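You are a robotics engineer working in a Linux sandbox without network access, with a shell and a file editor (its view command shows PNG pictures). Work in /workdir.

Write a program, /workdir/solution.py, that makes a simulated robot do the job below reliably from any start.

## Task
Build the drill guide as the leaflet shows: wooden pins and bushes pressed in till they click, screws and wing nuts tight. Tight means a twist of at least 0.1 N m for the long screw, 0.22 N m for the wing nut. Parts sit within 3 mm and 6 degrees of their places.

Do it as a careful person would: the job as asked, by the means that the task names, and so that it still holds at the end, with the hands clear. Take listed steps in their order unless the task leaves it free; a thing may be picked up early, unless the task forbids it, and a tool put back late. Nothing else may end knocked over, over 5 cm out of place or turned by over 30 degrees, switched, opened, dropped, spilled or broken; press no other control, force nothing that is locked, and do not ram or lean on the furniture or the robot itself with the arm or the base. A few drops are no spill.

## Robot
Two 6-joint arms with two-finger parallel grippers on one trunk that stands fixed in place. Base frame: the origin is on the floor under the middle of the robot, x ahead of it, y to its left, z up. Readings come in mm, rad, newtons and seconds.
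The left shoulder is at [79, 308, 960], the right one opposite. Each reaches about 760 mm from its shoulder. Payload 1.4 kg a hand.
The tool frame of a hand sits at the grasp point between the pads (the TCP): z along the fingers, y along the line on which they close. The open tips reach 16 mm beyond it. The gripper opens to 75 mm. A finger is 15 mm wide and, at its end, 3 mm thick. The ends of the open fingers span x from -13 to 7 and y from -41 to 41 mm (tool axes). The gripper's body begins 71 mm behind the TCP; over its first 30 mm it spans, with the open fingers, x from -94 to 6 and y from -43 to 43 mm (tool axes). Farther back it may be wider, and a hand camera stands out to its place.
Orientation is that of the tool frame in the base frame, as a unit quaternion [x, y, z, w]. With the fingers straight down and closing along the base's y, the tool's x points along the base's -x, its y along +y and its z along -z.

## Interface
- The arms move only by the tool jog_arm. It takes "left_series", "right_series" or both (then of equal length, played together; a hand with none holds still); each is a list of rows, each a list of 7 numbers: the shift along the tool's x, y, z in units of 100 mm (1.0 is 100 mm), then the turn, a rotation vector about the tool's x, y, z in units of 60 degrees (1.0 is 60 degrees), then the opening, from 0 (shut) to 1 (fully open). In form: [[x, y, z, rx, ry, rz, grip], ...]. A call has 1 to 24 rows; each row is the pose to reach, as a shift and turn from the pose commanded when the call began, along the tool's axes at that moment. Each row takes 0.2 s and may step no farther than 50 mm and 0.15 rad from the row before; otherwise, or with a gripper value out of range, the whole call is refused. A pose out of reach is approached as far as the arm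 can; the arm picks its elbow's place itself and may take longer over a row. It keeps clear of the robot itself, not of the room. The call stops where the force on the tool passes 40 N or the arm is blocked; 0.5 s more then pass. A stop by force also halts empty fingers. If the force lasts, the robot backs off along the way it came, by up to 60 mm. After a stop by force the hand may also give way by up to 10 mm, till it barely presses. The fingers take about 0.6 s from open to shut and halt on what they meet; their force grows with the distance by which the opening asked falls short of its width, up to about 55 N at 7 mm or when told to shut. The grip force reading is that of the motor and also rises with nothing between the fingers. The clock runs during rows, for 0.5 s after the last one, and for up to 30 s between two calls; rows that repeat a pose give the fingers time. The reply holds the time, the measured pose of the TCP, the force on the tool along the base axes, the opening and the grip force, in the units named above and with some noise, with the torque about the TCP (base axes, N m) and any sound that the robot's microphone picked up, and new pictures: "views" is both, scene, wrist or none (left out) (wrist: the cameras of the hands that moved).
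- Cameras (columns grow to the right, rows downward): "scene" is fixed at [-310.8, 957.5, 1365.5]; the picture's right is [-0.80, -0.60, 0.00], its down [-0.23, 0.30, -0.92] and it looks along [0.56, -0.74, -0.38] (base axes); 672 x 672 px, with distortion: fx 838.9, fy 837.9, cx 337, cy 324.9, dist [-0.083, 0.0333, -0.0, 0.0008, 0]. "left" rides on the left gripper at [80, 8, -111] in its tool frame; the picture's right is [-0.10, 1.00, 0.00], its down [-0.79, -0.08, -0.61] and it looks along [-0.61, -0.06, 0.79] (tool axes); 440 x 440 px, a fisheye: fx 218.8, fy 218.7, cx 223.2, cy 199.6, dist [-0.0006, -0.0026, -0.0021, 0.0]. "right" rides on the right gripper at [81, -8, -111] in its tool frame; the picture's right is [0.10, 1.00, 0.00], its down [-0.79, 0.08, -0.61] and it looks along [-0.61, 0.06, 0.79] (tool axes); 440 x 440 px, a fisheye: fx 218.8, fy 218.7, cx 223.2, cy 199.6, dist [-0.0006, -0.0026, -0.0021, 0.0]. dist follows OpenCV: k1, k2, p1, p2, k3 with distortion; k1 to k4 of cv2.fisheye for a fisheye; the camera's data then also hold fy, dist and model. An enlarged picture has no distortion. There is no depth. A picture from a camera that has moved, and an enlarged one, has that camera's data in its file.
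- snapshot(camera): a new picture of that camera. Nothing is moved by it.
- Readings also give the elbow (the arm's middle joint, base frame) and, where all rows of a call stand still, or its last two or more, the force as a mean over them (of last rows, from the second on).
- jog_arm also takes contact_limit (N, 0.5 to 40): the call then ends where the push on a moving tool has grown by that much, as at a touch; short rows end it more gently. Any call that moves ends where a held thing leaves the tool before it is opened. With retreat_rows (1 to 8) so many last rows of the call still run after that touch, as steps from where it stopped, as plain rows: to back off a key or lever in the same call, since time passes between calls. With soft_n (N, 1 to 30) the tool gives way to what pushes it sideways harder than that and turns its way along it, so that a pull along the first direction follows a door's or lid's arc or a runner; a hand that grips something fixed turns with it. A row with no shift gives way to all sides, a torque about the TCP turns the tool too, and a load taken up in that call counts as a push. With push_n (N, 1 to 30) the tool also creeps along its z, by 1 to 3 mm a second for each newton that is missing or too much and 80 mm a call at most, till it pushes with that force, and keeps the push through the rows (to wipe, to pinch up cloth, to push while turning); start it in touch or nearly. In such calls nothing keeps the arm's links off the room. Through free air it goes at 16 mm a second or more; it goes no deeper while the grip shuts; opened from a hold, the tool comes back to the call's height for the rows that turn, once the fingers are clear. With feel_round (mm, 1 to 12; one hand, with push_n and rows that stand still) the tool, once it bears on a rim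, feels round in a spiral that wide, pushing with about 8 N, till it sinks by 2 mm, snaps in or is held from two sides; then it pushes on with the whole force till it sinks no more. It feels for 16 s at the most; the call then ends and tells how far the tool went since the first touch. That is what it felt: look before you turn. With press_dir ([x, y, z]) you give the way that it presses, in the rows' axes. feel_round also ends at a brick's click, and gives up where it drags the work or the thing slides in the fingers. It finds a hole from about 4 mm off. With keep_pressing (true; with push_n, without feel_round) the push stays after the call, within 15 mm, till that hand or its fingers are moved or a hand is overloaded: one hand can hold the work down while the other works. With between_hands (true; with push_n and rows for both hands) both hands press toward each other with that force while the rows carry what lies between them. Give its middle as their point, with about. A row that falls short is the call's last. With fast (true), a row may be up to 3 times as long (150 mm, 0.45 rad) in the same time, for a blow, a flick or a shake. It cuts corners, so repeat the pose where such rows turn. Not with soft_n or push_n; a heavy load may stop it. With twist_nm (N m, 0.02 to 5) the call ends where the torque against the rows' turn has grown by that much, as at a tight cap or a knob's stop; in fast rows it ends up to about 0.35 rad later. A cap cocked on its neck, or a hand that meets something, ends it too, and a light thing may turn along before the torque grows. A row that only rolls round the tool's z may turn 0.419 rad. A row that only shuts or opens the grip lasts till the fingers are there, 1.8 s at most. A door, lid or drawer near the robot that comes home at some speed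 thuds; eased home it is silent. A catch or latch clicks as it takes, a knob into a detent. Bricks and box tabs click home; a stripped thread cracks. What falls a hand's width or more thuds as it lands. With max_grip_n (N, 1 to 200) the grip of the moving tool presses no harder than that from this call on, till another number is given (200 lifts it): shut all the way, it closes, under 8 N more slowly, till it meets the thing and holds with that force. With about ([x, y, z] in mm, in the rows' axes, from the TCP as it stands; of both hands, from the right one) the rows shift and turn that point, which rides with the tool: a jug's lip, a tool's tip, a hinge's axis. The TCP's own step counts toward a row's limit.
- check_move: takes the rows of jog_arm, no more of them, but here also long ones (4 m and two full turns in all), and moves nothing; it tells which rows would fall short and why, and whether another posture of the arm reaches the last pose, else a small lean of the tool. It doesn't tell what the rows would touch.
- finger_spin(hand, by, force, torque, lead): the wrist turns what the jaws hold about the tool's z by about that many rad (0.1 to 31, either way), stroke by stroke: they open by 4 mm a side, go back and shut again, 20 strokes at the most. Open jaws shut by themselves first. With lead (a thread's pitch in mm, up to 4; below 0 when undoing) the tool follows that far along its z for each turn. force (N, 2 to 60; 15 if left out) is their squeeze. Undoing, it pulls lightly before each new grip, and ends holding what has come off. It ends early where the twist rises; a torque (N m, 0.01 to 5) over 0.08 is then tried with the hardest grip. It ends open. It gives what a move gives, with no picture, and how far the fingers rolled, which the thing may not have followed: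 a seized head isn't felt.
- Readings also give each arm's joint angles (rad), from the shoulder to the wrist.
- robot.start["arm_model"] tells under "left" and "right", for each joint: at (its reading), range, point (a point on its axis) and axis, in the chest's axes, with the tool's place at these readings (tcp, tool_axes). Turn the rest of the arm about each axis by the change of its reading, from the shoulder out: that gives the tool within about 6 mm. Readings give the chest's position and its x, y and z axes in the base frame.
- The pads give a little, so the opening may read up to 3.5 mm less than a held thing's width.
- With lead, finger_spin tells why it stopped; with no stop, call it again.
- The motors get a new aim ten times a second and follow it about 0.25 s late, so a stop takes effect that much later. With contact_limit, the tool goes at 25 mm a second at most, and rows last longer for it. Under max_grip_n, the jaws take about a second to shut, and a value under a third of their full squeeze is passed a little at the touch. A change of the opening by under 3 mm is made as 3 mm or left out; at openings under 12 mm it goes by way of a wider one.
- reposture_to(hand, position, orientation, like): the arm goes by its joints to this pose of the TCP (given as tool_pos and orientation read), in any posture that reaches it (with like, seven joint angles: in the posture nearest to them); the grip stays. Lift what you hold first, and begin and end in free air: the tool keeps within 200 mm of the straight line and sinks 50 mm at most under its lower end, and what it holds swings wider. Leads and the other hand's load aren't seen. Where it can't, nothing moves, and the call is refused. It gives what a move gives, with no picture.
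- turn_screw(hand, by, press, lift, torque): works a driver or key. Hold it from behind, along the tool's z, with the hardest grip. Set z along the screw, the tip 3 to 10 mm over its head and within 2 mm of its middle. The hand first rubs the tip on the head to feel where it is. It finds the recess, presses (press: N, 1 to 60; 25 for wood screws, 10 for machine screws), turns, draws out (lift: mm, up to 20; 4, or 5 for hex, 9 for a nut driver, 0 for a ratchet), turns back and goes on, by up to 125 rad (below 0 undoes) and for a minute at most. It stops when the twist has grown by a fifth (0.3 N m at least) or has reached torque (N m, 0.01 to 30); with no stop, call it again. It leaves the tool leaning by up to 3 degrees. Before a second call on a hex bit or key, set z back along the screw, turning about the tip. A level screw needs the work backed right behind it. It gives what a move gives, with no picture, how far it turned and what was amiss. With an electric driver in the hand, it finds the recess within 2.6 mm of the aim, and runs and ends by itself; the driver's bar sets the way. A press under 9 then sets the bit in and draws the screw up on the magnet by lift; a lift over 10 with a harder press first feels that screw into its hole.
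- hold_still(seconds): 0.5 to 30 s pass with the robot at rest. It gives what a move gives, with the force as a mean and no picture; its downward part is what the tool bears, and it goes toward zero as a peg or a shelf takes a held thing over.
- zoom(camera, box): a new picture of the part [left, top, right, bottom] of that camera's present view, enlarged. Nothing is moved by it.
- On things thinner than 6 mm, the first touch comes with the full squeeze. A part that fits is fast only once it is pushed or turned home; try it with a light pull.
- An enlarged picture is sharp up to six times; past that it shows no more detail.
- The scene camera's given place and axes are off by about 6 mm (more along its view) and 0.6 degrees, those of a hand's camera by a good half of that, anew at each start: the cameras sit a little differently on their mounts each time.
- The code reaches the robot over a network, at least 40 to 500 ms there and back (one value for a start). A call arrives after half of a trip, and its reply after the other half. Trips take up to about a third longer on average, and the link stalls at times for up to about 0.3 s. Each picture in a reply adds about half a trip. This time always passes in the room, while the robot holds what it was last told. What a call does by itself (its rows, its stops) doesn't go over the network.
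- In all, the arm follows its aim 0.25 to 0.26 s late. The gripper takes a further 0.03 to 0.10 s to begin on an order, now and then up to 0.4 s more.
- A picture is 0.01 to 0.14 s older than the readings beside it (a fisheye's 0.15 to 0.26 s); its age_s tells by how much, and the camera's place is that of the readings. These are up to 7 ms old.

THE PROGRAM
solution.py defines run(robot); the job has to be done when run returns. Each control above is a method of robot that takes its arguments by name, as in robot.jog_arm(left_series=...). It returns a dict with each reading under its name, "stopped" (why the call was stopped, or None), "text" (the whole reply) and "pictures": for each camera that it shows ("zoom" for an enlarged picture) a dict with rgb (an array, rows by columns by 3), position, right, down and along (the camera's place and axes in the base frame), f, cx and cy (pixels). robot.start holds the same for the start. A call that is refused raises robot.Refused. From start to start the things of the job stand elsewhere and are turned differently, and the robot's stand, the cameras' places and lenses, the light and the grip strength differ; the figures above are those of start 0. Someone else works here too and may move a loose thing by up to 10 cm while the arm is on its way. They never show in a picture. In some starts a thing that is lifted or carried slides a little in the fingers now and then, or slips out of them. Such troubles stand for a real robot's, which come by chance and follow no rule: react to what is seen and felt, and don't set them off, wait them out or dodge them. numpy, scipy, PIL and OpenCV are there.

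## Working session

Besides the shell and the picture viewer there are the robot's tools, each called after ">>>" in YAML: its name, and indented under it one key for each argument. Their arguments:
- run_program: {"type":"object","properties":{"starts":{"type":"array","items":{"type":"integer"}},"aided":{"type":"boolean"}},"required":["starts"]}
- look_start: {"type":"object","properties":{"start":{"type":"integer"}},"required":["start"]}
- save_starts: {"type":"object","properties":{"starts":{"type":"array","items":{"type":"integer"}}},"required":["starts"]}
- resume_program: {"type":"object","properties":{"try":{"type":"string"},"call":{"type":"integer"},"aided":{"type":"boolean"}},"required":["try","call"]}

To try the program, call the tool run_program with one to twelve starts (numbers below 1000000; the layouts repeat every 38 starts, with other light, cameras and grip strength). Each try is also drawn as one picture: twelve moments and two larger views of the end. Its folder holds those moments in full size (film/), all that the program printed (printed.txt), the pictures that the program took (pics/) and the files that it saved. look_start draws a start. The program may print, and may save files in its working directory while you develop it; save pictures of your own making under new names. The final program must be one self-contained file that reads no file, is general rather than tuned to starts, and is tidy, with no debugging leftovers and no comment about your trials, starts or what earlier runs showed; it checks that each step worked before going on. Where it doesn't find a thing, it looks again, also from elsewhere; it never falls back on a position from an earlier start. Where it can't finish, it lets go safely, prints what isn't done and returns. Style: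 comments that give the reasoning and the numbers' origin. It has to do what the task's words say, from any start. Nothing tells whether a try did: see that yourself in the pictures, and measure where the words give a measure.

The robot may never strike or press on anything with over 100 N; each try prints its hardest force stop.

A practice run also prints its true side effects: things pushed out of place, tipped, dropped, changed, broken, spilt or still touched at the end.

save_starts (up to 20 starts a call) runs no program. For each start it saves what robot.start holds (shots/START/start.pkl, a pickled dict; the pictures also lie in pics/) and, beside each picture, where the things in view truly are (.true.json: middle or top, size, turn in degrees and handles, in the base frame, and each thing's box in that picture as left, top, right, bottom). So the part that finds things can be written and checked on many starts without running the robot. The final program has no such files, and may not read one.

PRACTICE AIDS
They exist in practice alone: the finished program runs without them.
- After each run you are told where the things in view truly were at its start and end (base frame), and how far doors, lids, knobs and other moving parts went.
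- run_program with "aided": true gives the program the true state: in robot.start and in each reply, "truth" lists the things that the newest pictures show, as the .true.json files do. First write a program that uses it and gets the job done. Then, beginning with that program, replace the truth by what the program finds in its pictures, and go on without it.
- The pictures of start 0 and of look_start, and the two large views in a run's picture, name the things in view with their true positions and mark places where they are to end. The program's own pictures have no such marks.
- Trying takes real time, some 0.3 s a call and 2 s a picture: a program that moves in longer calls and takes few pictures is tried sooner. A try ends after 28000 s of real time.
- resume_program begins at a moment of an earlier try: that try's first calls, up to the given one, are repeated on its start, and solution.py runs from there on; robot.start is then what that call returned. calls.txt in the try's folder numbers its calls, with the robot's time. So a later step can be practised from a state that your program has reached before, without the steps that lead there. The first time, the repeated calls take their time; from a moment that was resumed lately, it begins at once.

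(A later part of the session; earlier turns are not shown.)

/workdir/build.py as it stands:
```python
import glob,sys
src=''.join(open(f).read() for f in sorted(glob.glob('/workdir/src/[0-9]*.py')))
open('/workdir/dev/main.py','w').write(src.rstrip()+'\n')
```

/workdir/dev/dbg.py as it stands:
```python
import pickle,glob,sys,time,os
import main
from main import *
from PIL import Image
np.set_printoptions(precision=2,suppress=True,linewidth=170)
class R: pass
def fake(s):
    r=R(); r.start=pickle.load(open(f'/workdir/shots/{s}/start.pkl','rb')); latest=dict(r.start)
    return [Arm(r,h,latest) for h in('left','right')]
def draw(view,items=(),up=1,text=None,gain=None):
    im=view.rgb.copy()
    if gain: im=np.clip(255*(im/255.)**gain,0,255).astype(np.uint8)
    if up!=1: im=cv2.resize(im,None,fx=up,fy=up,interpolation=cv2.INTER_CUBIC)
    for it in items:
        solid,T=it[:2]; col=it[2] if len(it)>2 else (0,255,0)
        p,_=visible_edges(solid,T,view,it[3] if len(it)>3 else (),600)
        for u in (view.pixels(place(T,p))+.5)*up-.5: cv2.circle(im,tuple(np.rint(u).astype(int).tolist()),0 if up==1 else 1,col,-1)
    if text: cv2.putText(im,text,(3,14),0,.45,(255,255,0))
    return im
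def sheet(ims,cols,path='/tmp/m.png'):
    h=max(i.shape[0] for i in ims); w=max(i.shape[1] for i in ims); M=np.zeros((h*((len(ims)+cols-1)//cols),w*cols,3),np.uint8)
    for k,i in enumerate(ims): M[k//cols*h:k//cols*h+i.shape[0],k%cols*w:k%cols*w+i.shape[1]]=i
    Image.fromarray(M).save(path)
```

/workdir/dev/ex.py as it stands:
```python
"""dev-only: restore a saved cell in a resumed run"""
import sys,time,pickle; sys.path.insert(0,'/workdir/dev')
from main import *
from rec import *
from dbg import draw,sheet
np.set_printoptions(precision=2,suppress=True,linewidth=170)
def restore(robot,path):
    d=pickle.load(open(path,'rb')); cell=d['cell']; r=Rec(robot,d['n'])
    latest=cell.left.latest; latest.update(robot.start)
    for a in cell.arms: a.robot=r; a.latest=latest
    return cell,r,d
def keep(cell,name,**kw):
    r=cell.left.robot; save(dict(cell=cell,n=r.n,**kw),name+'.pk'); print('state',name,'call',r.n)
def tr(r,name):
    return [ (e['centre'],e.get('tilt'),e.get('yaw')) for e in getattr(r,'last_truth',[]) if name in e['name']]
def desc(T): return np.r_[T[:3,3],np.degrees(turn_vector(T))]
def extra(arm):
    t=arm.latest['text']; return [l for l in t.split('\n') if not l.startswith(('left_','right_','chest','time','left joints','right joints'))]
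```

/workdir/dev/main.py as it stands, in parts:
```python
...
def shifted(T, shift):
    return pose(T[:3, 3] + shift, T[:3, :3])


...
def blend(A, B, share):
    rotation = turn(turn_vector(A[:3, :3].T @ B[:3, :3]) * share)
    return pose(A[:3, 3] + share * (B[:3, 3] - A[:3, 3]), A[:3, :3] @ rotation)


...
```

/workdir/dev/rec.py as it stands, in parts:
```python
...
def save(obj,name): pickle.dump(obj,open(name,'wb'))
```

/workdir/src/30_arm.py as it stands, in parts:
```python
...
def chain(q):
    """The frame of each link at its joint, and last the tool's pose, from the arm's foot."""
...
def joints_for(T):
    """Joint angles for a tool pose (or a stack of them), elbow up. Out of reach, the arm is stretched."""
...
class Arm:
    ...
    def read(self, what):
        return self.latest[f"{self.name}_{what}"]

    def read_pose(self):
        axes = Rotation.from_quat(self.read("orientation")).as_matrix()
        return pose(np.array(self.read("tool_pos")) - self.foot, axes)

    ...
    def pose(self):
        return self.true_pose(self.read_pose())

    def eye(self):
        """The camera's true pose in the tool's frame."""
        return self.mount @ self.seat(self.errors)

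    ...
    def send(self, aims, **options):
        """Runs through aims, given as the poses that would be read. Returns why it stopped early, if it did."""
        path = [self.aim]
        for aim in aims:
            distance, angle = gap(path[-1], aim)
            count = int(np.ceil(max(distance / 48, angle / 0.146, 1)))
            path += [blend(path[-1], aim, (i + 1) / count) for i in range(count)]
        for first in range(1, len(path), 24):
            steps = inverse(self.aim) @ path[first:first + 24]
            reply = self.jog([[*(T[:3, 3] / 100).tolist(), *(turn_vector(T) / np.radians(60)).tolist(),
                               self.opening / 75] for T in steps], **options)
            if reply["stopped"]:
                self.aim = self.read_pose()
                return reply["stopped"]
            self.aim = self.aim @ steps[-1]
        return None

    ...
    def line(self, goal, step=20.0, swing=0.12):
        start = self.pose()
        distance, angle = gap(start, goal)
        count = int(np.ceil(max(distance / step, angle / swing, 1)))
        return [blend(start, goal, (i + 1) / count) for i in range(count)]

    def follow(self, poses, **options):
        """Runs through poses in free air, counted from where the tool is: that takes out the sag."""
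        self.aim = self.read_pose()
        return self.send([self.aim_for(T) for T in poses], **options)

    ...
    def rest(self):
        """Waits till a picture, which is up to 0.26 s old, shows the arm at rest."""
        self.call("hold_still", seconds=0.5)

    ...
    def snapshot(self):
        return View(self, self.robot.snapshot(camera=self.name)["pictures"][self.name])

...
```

```bash
cd /workdir && python - <<'EOF'
p='src/30_arm.py'; s=open(p).read()
s=s.replace("self.aim = self.aim @ steps[-1]","self.aim = path[first + len(steps) - 1]")
s=s.replace("path += [blend(path[-1], aim, (i + 1) / count) for i in range(count)]","path += [blend(path[-1], aim, i / count) for i in range(1, count)] + [aim]")
open(p,'w').write(s)
EOF
python build.py; cat > solution.py <<'EOF'
import sys; sys.path.insert(0,'/workdir/dev')
from ex import *
def run(robot):
    cell,r,d=restore(robot,'/workdir/runs/015_start1/a.pk'); arm=cell.left; ims=[]; arm.aim=arm.read_pose()
    arm.follow(arm.line(shifted(arm.pose(),Z*50),8)); arm.rest(); q=joints_for(arm.aim); L=[]
    def lead(): return np.degrees(q-joints_for(arm.read_pose()))
    def go(dq,n,wait=0,snaps=0):
        nonlocal q
        arm.send([chain(q+np.radians(dq)*min(1,(i+1)/n))[-1] for i in range(n+wait)]); q=q+np.radians(dq)
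        a=lead(); t=arm.latest['time']
        if snaps: print('snaps',a[1:4],*[np.degrees(q-arm.snapshot().q)[1:4] for i in range(snaps)])
        arm.rest(); L.append((dq,n,wait,t,a,lead())); return a,lead()
    e=np.eye(6)
    for k in range(4): print(go((-1)**k*1.5*e[2],2,0,5)[1][1:4],arm.latest['time']-L[-1][3])
    for tag,dq,wait in (('elbow wait',1.5*e[2],3),('shoulder',1*e[1],0),('pitch',2*e[3],0),('yaw',1*e[0],0),('roll',3*e[5],0)):
        out=[]
        for n in (1,3,6,12):
            for sg in (1,-1):
                a,b=go(sg*dq,n,wait); out.append(f"{sg*n:+d}:{b[:4].round(1).tolist()}")
        print(tag,' '.join(out))
    save(L,'L.pk')
EOF
```

```text
(no output)
```

>>> resume_program:
  try: "015_start1"
  call: 124

```text
start 1: the program ran to its end; ended at 306 s after 110 calls; force stops 0; side effects: jig dowel2 is still touched; picture: runs/024_start1/film.png
truly, at the start (base frame, mm): guide fence middle [355.0, -112.0, 752.0], turned -90.0 degrees; bush plate middle [285.0, -112.0, 748.0], turned -90.0 degrees; stop block middle [263.0, -304.0, 752.0], turned 74.0 degrees; wide washer middle [375.0, -362.0, 753.0], turned -90.0 degrees; stop block middle [256.0, -367.0, 752.0], turned 109.0 degrees; wide washer middle [375.0, -422.0, 753.0], turned -90.0 degrees; index pin middle [286.0, 70.0, 762.0], turned 119.0 degrees; blue drill bush middle [235.0, 220.0, 752.0], turned -147.0 degrees; red drill bush middle [265.0, 158.0, 752.0], turned 107.0 degrees; blue drill bush middle [332.0, 207.0, 753.0], turned -84.0 degrees; red drill bush middle [465.0, 236.0, 752.0], turned 31.0 degrees; blue drill bush middle [237.0, 305.0, 752.0], turned 131.0 degrees; red drill bush middle [379.0, 158.0, 752.0], turned 106.0 degrees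; blue drill bush middle [230.0, 162.0, 752.0], turned 78.0 degrees; locating pin middle [425.0, 288.0, 764.0], turned -90.0 degrees; long screw middle [260.0, 34.0, 746.0], turned -19.0 degrees
truly, at the end (base frame, mm): guide fence middle [355.0, -112.0, 752.0], turned -90.0 degrees; bush plate middle [285.0, -112.0, 748.0], turned -90.0 degrees; stop block middle [263.0, -304.0, 752.0], turned 74.0 degrees; wide washer middle [375.0, -362.0, 753.0], turned -90.0 degrees; stop block middle [256.0, -367.0, 752.0], turned 109.0 degrees; wide washer middle [375.0, -422.0, 753.0], turned -90.0 degrees; index pin middle [286.0, 70.0, 762.0], turned 119.0 degrees; blue drill bush middle [235.0, 220.0, 752.0], turned -147.0 degrees; red drill bush middle [265.0, 158.0, 752.0], turned 107.0 degrees; blue drill bush middle [332.0, 207.0, 753.0], turned -84.0 degrees; red drill bush middle [465.0, 236.0, 752.0], turned 31.0 degrees; blue drill bush middle [237.0, 305.0, 752.0], turned 131.0 degrees; red drill bush middle [379.0, 158.0, 752.0], turned 106.0 degrees; blue drill bush middle [230.0, 162.0, 752.0], turned 78.0 degrees; locating pin middle [425.0, 288.0, 764.0], turned -90.0 degrees; long screw middle [260.0, 34.0, 746.0], turned -19.0 degrees
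snaps [ 0.09 -0.42  0.12] [-0.16  0.01 -0.09] [-0.18  0.05 -0.12] [-0.18  0.06 -0.12] [-0.18  0.06 -0.12] [-0.18  0.06 -0.12]
[ 0.09 -0.47  0.14] 2.200000000000017
snaps [-0.15 -0.37 -0.28] [-0.44  0.23 -0.64] [-0.43  0.21 -0.63] [-0.43  0.21 -0.62] [-0.43  0.2  -0.62] [-0.42  0.18 -0.61]
[-0.21 -0.26 -0.33] 2.0999999999999943
snaps [ 0.44 -0.52  0.26] [-0.03  0.21 -0.21] [-0.07  0.18 -0.21] [-0.09  0.21 -0.23] [-0.1   0.23 -0.24] [-0.09  0.19 -0.21]
[ 0.15 -0.34  0.1 ] 2.0999999999999943
snaps [ 0.16 -0.91  0.31] [-0.3  -0.07 -0.18] [-0.32 -0.03 -0.21] [-0.32 -0.03 -0.21] [-0.32 -0.03 -0.21] [-0.32 -0.03 -0.21]
[ 0.23 -1.11  0.44] 2.200000000000017
elbow wait +1:[0.1, -0.2, -0.3, 0.0] -1:[0.0, -0.0, -0.6, 0.2] +3:[0.1, -0.5, 1.7, -1.2] -3:[0.1, -1.0, 1.3, -1.2] +6:[0.0, -0.0, -0.4, -0.0] -6:[0.1, -0.6, 0.7, -0.7] +12:[0.0, -0.3, 0.7, -0.6] -12:[0.0, -0.7, 0.8, -0.9]
shoulder +1:[-0.1, -0.0, -0.0, -0.2] -1:[-0.0, -1.0, 1.2, -0.9] +3:[0.0, 0.4, -0.9, 0.3] -3:[0.0, -0.3, -0.5, -0.0] +6:[0.0, -0.5, 1.3, -1.1] -6:[0.0, -1.1, 2.0, -1.2] +12:[0.0, -0.1, -0.3, -0.2] -12:[0.0, -1.3, 1.8, -1.4]
pitch +1:[0.1, -0.7, 0.9, -0.5] -1:[0.1, -0.4, 0.3, -0.7] +3:[0.0, -0.1, -0.1, -0.1] -3:[0.1, -0.5, 0.7, -0.7] +6:[0.1, 0.6, -1.4, 0.5] -6:[0.1, -0.7, 0.3, -0.7] +12:[0.1, -0.7, 1.2, -0.7] -12:[0.0, -1.4, 2.1, -1.6]
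yaw +1:[0.2, -1.0, 1.6, -1.2] -1:[-0.4, -1.1, 2.4, -1.5] +3:[0.2, -0.3, -0.5, 0.1] -3:[-0.1, 0.5, -2.2, 1.1] +6:[0.3, -0.3, 0.8, -0.7] -6:[-0.1, 0.4, -2.0, 1.0] +12:[0.1, -0.4, -0.5, -0.0] -12:[-0.1, -0.5, 1.1, -1.0]
roll +1:[-0.0, -0.2, 0.1, -0.2] -1:[0.0, -0.3, -0.2, -0.1] +3:[-0.1, 0.3, -1.6, 0.7] -3:[0.0, -0.6, 1.5, -0.9] +6:[0.1, -0.7, 0.8, -0.9] -6:[-0.0, -0.5, 0.0, -0.2] +12:[0.0, -0.9, 0.8, -0.5] -12:[0.0, -0.9, 2.4, -1.4]
```

```bash
cd /workdir && ls && wc -l src/* && cat src/10_geometry.py src/20_bench.py
```

```text
build.py
dev
montage.py
pics
runs
shots
solution.py
src
start0
  177 src/10_geometry.py
   68 src/20_bench.py
  218 src/30_arm.py
  178 src/40_views.py
  144 src/45_fit.py
  133 src/50_cell.py
  193 src/55_survey.py
  149 src/60_parts.py
 1260 total
"""Builds the drill guide of the leaflet with two soft arms and their hand cameras."""
import copy
import itertools

import cv2
import numpy as np
from scipy.ndimage import binary_fill_holes, map_coordinates, median_filter
from scipy.optimize import least_squares
from scipy.spatial import ConvexHull
from scipy.spatial.transform import Rotation

# ======================================================================================
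# Poses: 4 x 4 matrices in mm
# ======================================================================================

X, Y, Z = np.eye(3)


class Trouble(Exception):
    """A step did not work out; the text says what was seen or felt."""


def unit(v):
    return v / np.maximum(np.linalg.norm(v, axis=-1, keepdims=True), 1e-12)


def turn(vector):
    return cv2.Rodrigues(np.array(vector, float))[0]


def turn_vector(axes):
    return Rotation.from_matrix(axes[:3, :3]).as_rotvec()


def pose(position=(0, 0, 0), axes=np.eye(3)):
    T = np.eye(4)
    T[:3, :3], T[:3, 3] = axes, position
    return T


def flat_pose(x, y, z, yaw=0.0):
    return pose((x, y, z), turn(Z * yaw))


def inverse(T):
    return pose(-T[:3, :3].T @ T[:3, 3], T[:3, :3].T)


def place(T, points):
    return np.asarray(points, float) @ T[:3, :3].T + T[:3, 3]


def shifted(T, shift):
    return pose(T[:3, 3] + shift, T[:3, :3])


def swung(T, centre, vector):
    """T turned by a rotation vector about a point."""
    R = turn(vector)
    return pose(centre + R @ (T[:3, 3] - centre), R @ T[:3, :3])


def blend(A, B, share):
    rotation = turn(turn_vector(A[:3, :3].T @ B[:3, :3]) * share)
    return pose(A[:3, 3] + share * (B[:3, 3] - A[:3, 3]), A[:3, :3] @ rotation)


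def gap(A, B):
    """Distance in mm and angle in rad between two poses."""
    cosine = (np.trace(A[:3, :3].T @ B[:3, :3]) - 1) / 2
    return np.linalg.norm(A[:3, 3] - B[:3, 3]), np.arccos(np.clip(cosine, -1, 1))


def heading(v):
    return np.arctan2(v[1], v[0])


def hand_axes(yaw, lean):
    """Tool axes with the fingers down, leant away from the camera, then turned (degrees)."""
    return turn(Z * np.radians(yaw)) @ turn(-Y * np.radians(lean)) @ np.diag([-1.0, 1.0, -1.0])


# ======================================================================================
# Solids: unions of convex pieces, with the edges that a camera would see
# ======================================================================================

def circle(radius, z, x=0.0, y=0.0, count=32):
    a = np.arange(count) * 2 * np.pi / count
    return np.c_[x + radius * np.cos(a), y + radius * np.sin(a), np.full(count, float(z))]


def lathe(*profile, x=0.0, y=0.0):
    """Corners of a turned piece, from (diameter, height) pairs."""
    return np.vstack([circle(diameter / 2, z, x, y) for diameter, z in profile])


def block(xs, ys, zs):
    return np.array(list(itertools.product(xs, ys, zs)), float)


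def faces_of(corners):
    return np.unique(ConvexHull(corners).equations.round(6), axis=0)


def skin(corners, spacing):
    """Points spread over the surface of a convex piece."""
    points = []
    for a, b, c in corners[ConvexHull(corners).simplices]:
        count = int(np.ceil(max(np.linalg.norm([b - a, c - a, c - b], axis=1)) / (spacing / 2)))
        points += [a + (b - a) * i / count + (c - a) * j / count
                   for i in range(count + 1) for j in range(count + 1 - i)]
    points = np.vstack([corners, points])
    return np.vstack([corners, points[np.unique((points / spacing).round(), axis=0, return_index=True)[1]]])


def screened(points, eye, pieces, slack=0.15):
    """Which points a convex piece (given by its faces) hides from the eye."""
    hidden = np.zeros(len(points), bool)
    for faces in pieces:
        start = points @ faces[:, :3].T + faces[:, 3] + slack
        rate = (eye - points) @ faces[:, :3].T
        crossing = -start / np.where(abs(rate) < 1e-9, 1e-9, rate)
        enter = np.where(rate < 0, crossing, 0).max(1, initial=0)
        leave = np.where(rate >= 0, crossing, 1).min(1, initial=1)
        hidden |= enter < leave
    return hidden


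class Solid:
    """A shape. Holes are drawn on it as rings (x, y, z, diameter, +1 on top or -1 below)."""

    def __init__(self, pieces, rings=(), spacing=1.2):
        self.parts, self.corners = pieces, np.vstack(pieces)
        self.skin = np.vstack([skin(piece, 4 * spacing) for piece in pieces])
        self.pieces = [faces_of(piece) for piece in pieces]
        self.low, self.high = self.corners.min(0), self.corners.max(0)
        self.middle = (self.low + self.high) / 2
        self.radius = np.linalg.norm(self.corners - self.middle, axis=1).max()
        edges = []
        for piece in pieces:
            hull = ConvexHull(piece)
            for i, k in itertools.product(range(len(hull.simplices)), range(3)):
                j = hull.neighbors[i, k]
                first, second = hull.equations[[i, j], :3]
                if i < j and first @ second < 0.9999:
                    a, b = piece[np.delete(hull.simplices[i], k)]
                    edges.append((a, b, first, second, first @ second < 0.8))
        for x, y, z, diameter, side in rings:
            rim = circle(diameter / 2, z, x, y, 20)
            edges += [(a, b, Z * side, Z * side, True) for a, b in zip(rim, np.roll(rim, 1, 0))]
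        rows = []
        for a, b, first, second, sharp in edges:
            count = int(np.ceil(np.linalg.norm(b - a) / spacing))
            rows += [np.r_[a + (b - a) * (i + 0.5) / count, unit(b - a), first, second, sharp]
                     for i in range(count)]
        self.samples = np.array(rows)

    @staticmethod
    def joined(members):
        """Several (solid, pose) pairs as one shape to look for."""
        whole = copy.copy(SOLIDS["washer"])
        whole.pieces = [faces @ inverse(T) for solid, T in members for faces in solid.pieces]
        whole.samples = np.vstack([np.c_[place(T, solid.samples[:, :3]),
                                         (solid.samples[:, 3:12].reshape(-1, 3, 3) @ T[:3, :3].T).reshape(-1, 9),
                                         solid.samples[:, 12]] for solid, T in members])
        return whole

    def edges(self, eye):
        """Points and directions on the outline and on the sharp edges that face the eye."""
        point, along, first, second = np.split(self.samples[:, :12], 4, axis=1)
        facing = [((eye - point) * normal).sum(1) > 0 for normal in (first, second)]
        seen = (facing[0] ^ facing[1]) | (facing[0] & (self.samples[:, 12] > 0))
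        point, along = point[seen], along[seen]
        seen = ~screened(point, eye, self.pieces) if len(self.pieces) > 1 else slice(None)
        return point[seen], along[seen]


# ======================================================================================
# The bench and its parts, measured from pictures
# ======================================================================================
# All places are in the bench's frame, which is tied to the wooden racks that are fixed on
# the mat: x away from the robot, y to its left, z up from the floor. Where each arm stands
# in this frame is part of its calibration.

MAT = 742.0
TABLE = 730.0
MAT_X, MAT_Y = (320.0, 860.0), (-562.0, 338.0)

# Holes as (x, y, z, diameter), in the frame of what they are drilled in.
RACK_HOLES = np.array([(405, 168 + 40 * i, 756, 13) for i in range(4)]
                      + [(460, 188 + 40 * i, 756, 13) for i in range(3)]
                      + [(525, 162, 758, 6), (525, 204, 758, 6)], float)
BOARD_HOLES = np.array([(40, y, 21, d) for y, d in ((-80, 6), (-48, 10), (48, 10), (80, 6))], float)
PLATE_HOLES = np.array([(-13, 32 * i, 12, 12.2) for i in range(-3, 4)]
                       + [(10, y, 12, d) for y, d in ((-80, 6.8), (-48, 10.6), (48, 10.6), (80, 6.8))]
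                       + [(11, 0, 12, 8.6)], float)
FENCE_HOLES = np.array([(0, y, 20, d) for y, d in ((-80, 6.6), (-48, 10.6), (48, 10.6), (80, 6.6))], float)


def rings(holes):
    return [(*hole, 1) for hole in holes]


# Each part has its origin in the middle of its lowest face, and z pointing up as built in.
WING = ((6, 1), (11, 2.6), (19, 12.3), (19, 18), (12.8, 19), (6.4, 10))  # (radius, height)
BUSH = [lathe((10.8, 0), (12, 0.6), (12, 10)), lathe((18, 10), (18, 21))]
SOLIDS = {
    "board": Solid([block((-65, 65), (-180, 180), (3, 21))]
                   + [lathe((8, 21), (8, 49.2), (6.4, 50), y=y) for y in (-156, 156)], rings(BOARD_HOLES), 2.5),
    "fence": Solid([block((-15, 15), (-180, 180), (0, 20))], rings(FENCE_HOLES), 2.5),
    "plate": Solid([block((-25, 25), (-114, 114), (0, 12))], rings(PLATE_HOLES), 2.5),
    "pin": Solid([lathe((7.5, 0), (10, 1.5), (10, 42.5), (7.5, 44))]),
    "screw": Solid([lathe((4.4, 0), (6, 0.8), (6, 38)), lathe((11, 38), (11, 41), (9, 42))]),
    "blue bush": Solid(BUSH, [(0, 0, 21, 5.7, 1), (0, 0, 0, 5.7, -1)]),
    "red bush": Solid(BUSH, [(0, 0, 21, 7.7, 1), (0, 0, 0, 7.7, -1)]),
    "stop block": Solid([block((-24.5, 24.5), (-18, 18), (0, 20))], [(0, 0, 20, 9.8, 1), (0, 0, 0, 9.8, -1)]),
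    "washer": Solid([lathe((24, 0), (24, 2))], [(0, 0, 2, 8.4, 1)]),
    "wing nut": Solid([lathe((15, 0), (15, 10))]
                      + [np.array([(x, side * r, z) for r, z in WING for x in (-2, 2)]) for side in (-1, 1)],
                      [(0, 0, 10, 8, 1), (0, 0, 0, 8, -1)]),
    "index pin": Solid([lathe((6.4, 0), (8, 0.8), (8, 10)), lathe((12, 10), (12, 24)),
                        lathe((20, 24), (20, 37), (12, 41))]),
}

PIN_PLACES = [(525, 246, MAT), (525, 288, MAT)]
WASHER_PLACES = [(475, -362, 752), (475, -422, 752)]
SUPPORTS = [block((312, 1000), (-570, 1200), (690, TABLE)), block(MAT_X, MAT_Y, (TABLE, MAT))]
RACKS = [block((391, 419), (148, 308), (MAT, 756)), block((446, 474), (168, 288), (MAT, 756)),
         block((511, 539), (100, 308), (MAT, 758))]
FURNITURE = RACKS + [
    *[lathe((14, MAT), (14, z), x=x, y=y) for x, y, z in WASHER_PLACES],  # the washers' pegs
    *[lathe((7, z), (7, z + 8), x=x, y=y) for x, y, z in WASHER_PLACES],
    block((625, 685), (118, 318), (MAT, 802)),  # the tool stand and its two drivers
    lathe((36, 802), (36, 895), x=655, y=178),
    block((628, 682), (232, 284), (802, 935)),
    np.vstack([block((665, 900), (-325, 100), (MAT,)), block((770, 900), (-325, 100), (1030,))]),  # the leaflet
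    block((560, 657), (343, 454), (TABLE, 752)),  # the tray and the other kit behind it
    block((680, 900), (330, 480), (TABLE, 900)),
    block((-200, 1000), (-800, -595), (0, 1500)),  # the wall
]
RACK_SHAPES = Solid(RACKS, spacing=10)
BENCH = Solid(RACKS + [block(MAT_X, MAT_Y, (TABLE, MAT))] + [lathe((24, z), (24, z + 2), x=x, y=y) for x, y, z in WASHER_PLACES],
              rings(RACK_HOLES), 4)
```

```bash
cd /workdir && cat src/30_arm.py src/50_cell.py
```

```text
# ======================================================================================
# The arms
# ======================================================================================

# Joint ranges and link lengths are those of robot.start["arm_model"], written for the six
# joints that move: base yaw, shoulder, elbow, wrist pitch, wrist yaw, roll.
JOINT_LOW = np.array([-2.5, -1.536, -1.536, -1.536, -1.536, -2.059])
JOINT_HIGH = np.array([2.5, 2.059, 1.483, 1.536, 1.536, 2.059])
JOINT_AXES = np.array([Z, Y, Y, Y, Z, X])
LINKS = np.array([(20, 0, 0), (0, 0, 264), (245, 0, 60), (74, 0, 0), (0, 0, 0), (166.3, 0, -44)], float)
TOOL_AXES = np.array([[0, 0, 1.0], [0, 1, 0], [-1, 0, 0]])
STIFFNESS = np.array([120, 120, 130, 10, 10, 10.0])  # N m per rad, from pressing on the mat
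LINK_MASSES = np.array([0, 1.4, 1.0, 0.45, 0.4, 0.7])  # kg, rough: they only shape the sag


def chain(q):
    """The frame of each link at its joint, and last the tool's pose, from the arm's foot."""
    frames, R, p = [], np.eye(3), np.zeros(3)
    for angle, axis, link in zip(q, JOINT_AXES, LINKS):
        R = R @ turn(axis * angle)
        frames.append(pose(p, R))
        p = p + R @ link
    return frames + [pose(p, R @ TOOL_AXES)]


def joints_for(T):
    """Joint angles for a tool pose (or a stack of them), elbow up. Out of reach, the arm is stretched."""
    wrist = T[..., :3, 3] - 166.3 * T[..., :3, 2] - 44 * T[..., :3, 0]
    yaw = np.arctan2(wrist[..., 1], wrist[..., 0])
    cos, sin = np.cos(yaw)[..., None], np.sin(yaw)[..., None]
    outward, sideways = cos * T[..., 0, :3] + sin * T[..., 1, :3], cos * T[..., 1, :3] - sin * T[..., 0, :3]
    side, roll = np.arcsin(np.clip(sideways[..., 2], -1, 1)), np.arctan2(sideways[..., 0], sideways[..., 1])
    pitch = np.arctan2(-T[..., 2, 2], outward[..., 2])
    out, up = np.hypot(wrist[..., 0], wrist[..., 1]) - 20 - 74 * np.cos(pitch), wrist[..., 2] + 74 * np.sin(pitch)
    upper, fore = 264, np.hypot(245, 60)
    bend = np.arccos(np.clip((out ** 2 + up ** 2 - upper ** 2 - fore ** 2) / (2 * upper * fore), -1, 1))
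    shoulder = np.arctan2(out, up) - np.arctan2(fore * np.sin(bend), upper + fore * np.cos(bend))
    elbow = bend - np.arctan2(245, 60)
    return np.stack([yaw, shoulder, elbow, pitch - shoulder - elbow, side, roll], -1)


def weight_torques(q):
    """What the arm's own weight puts on each joint, N m."""
    frames = chain(q)
    origins = np.array([frame[:3, 3] for frame in frames]) / 1000
    weights = np.outer(LINK_MASSES, -9.81 * Z)
    moments = np.cross((origins[:-1] + origins[1:]) / 2, weights)
    about_joints = np.cumsum(moments[::-1], 0)[::-1] - np.cross(origins[:-1], np.cumsum(weights[::-1], 0)[::-1])
    return np.array([frame[:3, :3] @ axis @ m for frame, axis, m in zip(frames, JOINT_AXES, about_joints)])


def giving_way(q, force):
    """The lead of the joints' aims (rad) at which the fingertips push with a force (N)."""
    frames = chain(q)
    tip = place(frames[-1], 12 * Z)
    torques = [frame[:3, :3] @ axis @ np.cross(tip - frame[:3, 3], force) for frame, axis in zip(frames, JOINT_AXES)]
    return np.array(torques) / 1000 / STIFFNESS


USUAL_TORQUES = weight_torques([0, 0.7, -0.2, 0.9, 0, 0])  # at work over the mat


def finger_pieces(opening):
    """The two fingers as convex pieces in the tool's frame: wedges with a blunt tip."""
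    sections = [(16, -6, 3), (-11, -32, 7.5), (-49, -68, 22), (-71, -94, 28)]  # z, back edge, thickness
    return [np.vstack([block((back, 6.5), side * (opening / 2 + np.array([0, thick])), (z,))
                       for z, back, thick in pair])
            for side in (-1, 1) for pair in zip(sections, sections[1:])]


HAND_PIECES = [block((-94, 8), (-45, 45), (-101, -71)), block((-74, -14), (-30, 30), (-205, -101))]
CAMERA_PIECES = [block((66, 104), (-24, 24), (-140, -103)), block((-14, 66), (-14, 14), (-128, -114))]

# An arm's errors: its foot's place (3), joint zeros (6), sag per N m (6), and the camera's
# seat (3 + 3). The spreads follow the figures given for the robot.
ERROR_SPREAD = np.r_[150, 150, 8, [0.045] * 6, 1e-5, 0.002, 0.004, 0.01, 0.01, 1e-5, [3.5] * 3, [0.007] * 3]


class Arm:
    """One arm. Its methods take and give true poses in the bench's frame."""

    def __init__(self, robot, name, latest):
        self.robot, self.name, self.latest = robot, name, latest
        self.side = 1 if name == "left" else -1
        self.foot = np.array([60.0, 300.0 * self.side, 960.0])
        self.errors = np.zeros(len(ERROR_SPREAD))
        self.lens = {key: value for key, value in robot.start["pictures"][name].items() if key != "rgb"}
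        self.mount = inverse(self.read_pose()) @ shifted(camera_pose(self.lens), -self.foot)
        self.opening, self.aim = 75.0, self.read_pose()
        self.held, self.hold = None, None  # what the fingers hold, and its pose in the tool's frame

    # ---- between readings and truth

    def read(self, what):
        return self.latest[f"{self.name}_{what}"]

    def read_pose(self):
        axes = Rotation.from_quat(self.read("orientation")).as_matrix()
        return pose(np.array(self.read("tool_pos")) - self.foot, axes)

    def base(self):
        return self.foot + self.errors[:3]

    def flange(self, q, torques, errors):
        return shifted(chain(q + errors[3:9] + errors[9:15] * torques)[-1], self.foot + errors[:3])

    def seat(self, errors):
        return pose(errors[15:18], turn(errors[18:21]))

    def true_pose(self, reading):
        q = joints_for(reading)
        return self.flange(q, weight_torques(q), self.errors)

    def joints(self, T):
        """The joint readings at which the tool truly is at T."""
        q = joints_for(shifted(T, -self.base())) - self.errors[3:9]
        return q - self.errors[9:15] * weight_torques(q)

    def pose(self):
        return self.true_pose(self.read_pose())

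    def eye(self):
        """The camera's true pose in the tool's frame."""
        return self.mount @ self.seat(self.errors)

    def width(self):
        return self.read("gripper_width")

    def slack(self, T):
        """How far (rad) the joints stay from their limits and from a straight elbow at T."""
        q = joints_for(pose(-self.base()) @ T)
        read = q - self.errors[3:9] - self.errors[9:15] * USUAL_TORQUES
        straight = np.minimum(q[..., 2], read[..., 2]) + np.arctan2(245, 60) - 0.25
        return np.minimum(np.minimum(read - JOINT_LOW, JOINT_HIGH - read).min(-1), straight)

    # ---- moving

    def call(self, control, **arguments):
        reply = getattr(self.robot, control)(**arguments)
        self.latest.update(reply)
        return reply

    def jog(self, rows, **options):
        return self.call("jog_arm", **{f"{self.name}_series": rows}, **options)

    def send(self, aims, **options):
        """Runs through aims, given as the poses that would be read. Returns why it stopped early, if it did."""
        path = [self.aim]
        for aim in aims:
            distance, angle = gap(path[-1], aim)
            count = int(np.ceil(max(distance / 48, angle / 0.146, 1)))
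            path += [blend(path[-1], aim, i / count) for i in range(1, count)] + [aim]
        for first in range(1, len(path), 24):
            steps = inverse(self.aim) @ path[first:first + 24]
            reply = self.jog([[*(T[:3, 3] / 100).tolist(), *(turn_vector(T) / np.radians(60)).tolist(),
                               self.opening / 75] for T in steps], **options)
            if reply["stopped"]:
                self.aim = self.read_pose()
                return reply["stopped"]
            self.aim = path[first + len(steps) - 1]
        return None

    def aim_for(self, T, push=0.0):
        """What to aim at for the tool to be at T and to push down there (N)."""
        q = self.joints(T)
        return chain(q + giving_way(q, -push * Z))[-1]

    def line(self, goal, step=20.0, swing=0.12):
        start = self.pose()
        distance, angle = gap(start, goal)
        count = int(np.ceil(max(distance / step, angle / swing, 1)))
        return [blend(start, goal, (i + 1) / count) for i in range(count)]

    def follow(self, poses, **options):
        """Runs through poses in free air, counted from where the tool is: that takes out the sag."""
        self.aim = self.read_pose()
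        return self.send([self.aim_for(T) for T in poses], **options)

    def bear(self, T, push, rows=3, wait=1):
        """Moves the aim on to T and a downward push, counted from the last aim, as the tool may be held up."""
        goal = self.aim_for(T, push)
        return self.send([blend(self.aim, goal, min((i + 1) / rows, 1)) for i in range(rows + wait)])

    def settle(self, goal, tolerance=0.6, tries=5, step=20.0):
        """Goes straight to a pose in free air and trims off what the joints' friction leaves."""
        for _ in range(tries):
            stopped = self.follow(self.line(goal, step))
            distance, angle = gap(self.pose(), goal)
            if stopped or (distance < tolerance and angle < 0.012 * max(1, tolerance)):
                return stopped
        return None

    def rest(self):
        """Waits till a picture, which is up to 0.26 s old, shows the arm at rest."""
        self.call("hold_still", seconds=0.5)

    def grip(self, opening, **options):
        """Moves the fingers alone and returns the opening that they reach."""
        self.opening = float(np.clip(opening, 0, 75))
        self.jog([[0.0] * 6 + [self.opening / 75]] * 2, **options)
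        return self.width()

    # ---- looking

    def snapshot(self):
        return View(self, self.robot.snapshot(camera=self.name)["pictures"][self.name])

    def close_up(self, points, margin=6.0):
        """An enlarged picture that holds the given points, with a margin in mm."""
        local = place(inverse(self.pose() @ self.eye()), np.atleast_2d(points))
        pixels = project(self.lens, local)
        half = np.ptp(pixels, axis=0).max() / 2 + margin * self.lens["f"] / np.linalg.norm(local, axis=1).min()
        half = np.clip(half, 37, 150)  # a box of 74 px is the sixfold enlargement
        centre = np.clip((pixels.min(0) + pixels.max(0)) / 2, half, 439 - half)
        box = np.r_[centre - half, centre + half].tolist()
        return View(self, self.robot.zoom(camera=self.name, box=box)["pictures"]["zoom"])


# ======================================================================================
# Keeping clear of things
# ======================================================================================

def with_margins(*groups):
    """Rows of (x, y, z, margin, side): side tells which finger a point moves with."""
    return np.vstack([np.c_[points, np.full(len(points), margin), np.full(len(points), side)]
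                      for points, margin, side in groups])


# The farther from the fingertips, the less exactly a point's place is known.
SHUT = finger_pieces(0)
HAND_SKIN = with_margins((skin(SHUT[0], 3), 0, -1), (skin(SHUT[3], 3), 0, 1),
                         *[(skin(SHUT[i], 7), 1.5, side) for i, side in ((1, -1), (2, -1), (4, 1), (5, 1))],
                         *[(skin(piece, 11), 5, 0) for piece in HAND_PIECES + CAMERA_PIECES])
WRIST_SKIN = with_margins((skin(block((-40, 112), (-38, 38), (-40, 88)), 16), 10, 0))  # on the wrist pitch link


class Thing:
    """A loose part: what kind it is, where it lies and whether it is built in."""

    def __init__(self, kind, T):
        self.kind, self.solid, self.pose, self.built = kind, SOLIDS[kind], T, False

    @property
    def middle(self):
        return place(self.pose, self.solid.middle)


class Obstacles:
    """Convex pieces standing on the bench."""

    FIXED = [(faces_of(piece), piece.min(0), piece.max(0)) for piece in SUPPORTS + FURNITURE]

    def __init__(self, things, supports=True):
        self.pieces = self.FIXED[0 if supports else len(SUPPORTS):]
        for thing in things:
            for faces, corners in zip(thing.solid.pieces, thing.solid.parts):
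                corners = place(thing.pose, corners)
                self.pieces.append((faces @ inverse(thing.pose), corners.min(0), corners.max(0)))
        self.low, self.high = (np.array([piece[i] for piece in self.pieces]) for i in (1, 2))

    def clearance(self, points, margins=0.0, enough=12.0):
        """The least room that the points have beyond their margins, counted up to `enough`."""
        margins = np.broadcast_to(margins, len(points))
        reach = enough + margins.max()
        close = ((self.low < points.max(0) + reach) & (self.high > points.min(0) - reach)).all(1)
        for i in np.nonzero(close)[0]:
            faces, low, high = self.pieces[i]
            near = ((points > low - reach) & (points < high + reach)).all(1)
            if near.any():
                enough = min(enough, ((points[near] @ faces[:, :3].T + faces[:, 3]).max(1) - margins[near]).min())
        return enough

    def around(self, arm, T, opening, load=None):
        """The room round a hand at T, and round the points (tool frame) of what it carries."""
        points = HAND_SKIN[:, :3] + np.outer(HAND_SKIN[:, 4], Y * opening / 2)
        wrist = shifted(chain(joints_for(shifted(T, -arm.base())))[3], arm.base())
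        room = min(self.clearance(place(T, points), HAND_SKIN[:, 3]),
                   self.clearance(place(wrist, WRIST_SKIN[:, :3]), WRIST_SKIN[:, 3]))
        return room if load is None else min(room, self.clearance(place(T, load)))


class Cell:
    """The two arms and all that is known of the bench."""

    def __init__(self, robot):
        latest = dict(robot.start)
        self.left, self.right = self.arms = [Arm(robot, name, latest) for name in ("left", "right")]
        self.things = []

    def obstacles(self, *without, supports=True):
        held = [arm.held for arm in self.arms]
        return Obstacles([thing for thing in self.things if thing not in held + list(without)], supports)

    def other(self, arm):
        return self.right if arm is self.left else self.left

    def home(self, arm):
        """Up and to its own side, where the arm is out of the other one's way."""
        return pose(arm.base() + (215, 40 * arm.side + 35, 20), hand_axes(0, 0))

    def park(self, arm):
        if gap(arm.pose(), self.home(arm))[0] > 25:
            self.travel(arm, self.home(arm), alone=False)

    def route(self, arm, start, goal):
        """Poses from start to goal: up, across by the joints, and down; as low as is free."""
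        obstacles = self.obstacles()
        load = arm.held and place(arm.hold, arm.held.solid.skin)

        def room(T):
            return obstacles.around(arm, T, arm.opening, load) if arm.slack(T) > 0 else -np.inf

        def raised(T, height, pull):
            inward = unit((arm.base() - T[:3, 3]) * (1, 1, 0))
            return shifted(T, Z * max(height - T[2, 3], 0) + inward * pull * (T[0, 3] > arm.errors[0] + 380))

        def straight(A, B):
            count = int(np.ceil(gap(A, B)[0] / 15))
            return [blend(A, B, (i + 1) / count) for i in range(count)]

        least = [min(6, room(T) - 0.5) for T in (start, goal)]
        lowest = min(start[2, 3], goal[2, 3])
        for rise, pull in sorted(itertools.product((0, 25, 50, 80, 120, 170, 230), (0, 25, 60, 120)), key=sum):
            up, down = (raised(T, lowest + rise, pull) for T in (start, goal))
            a, b = arm.joints(up), arm.joints(down)
            count = int(np.ceil(max(abs(b - a) @ (500, 500, 400, 220, 170, 45) / 45, abs(b - a).sum() / 0.17, 1)))
            across = [arm.true_pose(chain(a + (b - a) * (i + 1) / count)[-1]) for i in range(count)]
            legs = straight(start, up), across, straight(down, goal)
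            needs = least[0], 6 if count > 2 else min(least), least[1]
            if all(room(T) >= need for leg, need in zip(legs, needs) for T in leg):
                return [T for leg in legs for T in leg]
        raise Trouble(f"no free way for the {arm.name} hand")

    def travel(self, arm, goal, alone=True):
        if alone:
            self.park(self.other(arm))
        stopped = arm.follow(self.route(arm, arm.pose(), goal))
        if stopped:
            raise Trouble(f"the {arm.name} arm was stopped on its way: {stopped}")

    def viewpoint(self, arm, x, y, z, yaw, lean):
        """The asked pose, or one drawn back and leant forward till it is free and in reach."""
        obstacles = self.obstacles()
        for back in range(0, 200, 15):
            inward = unit((arm.base() - (x, y, z)) * (1, 1, 0))
            T = pose((x, y, z + back / 4) + back * inward, hand_axes(yaw, lean + back / 8))
            if arm.slack(T) > 0.08 and obstacles.around(arm, T, arm.opening) >= 12:
                return T
        return None
```

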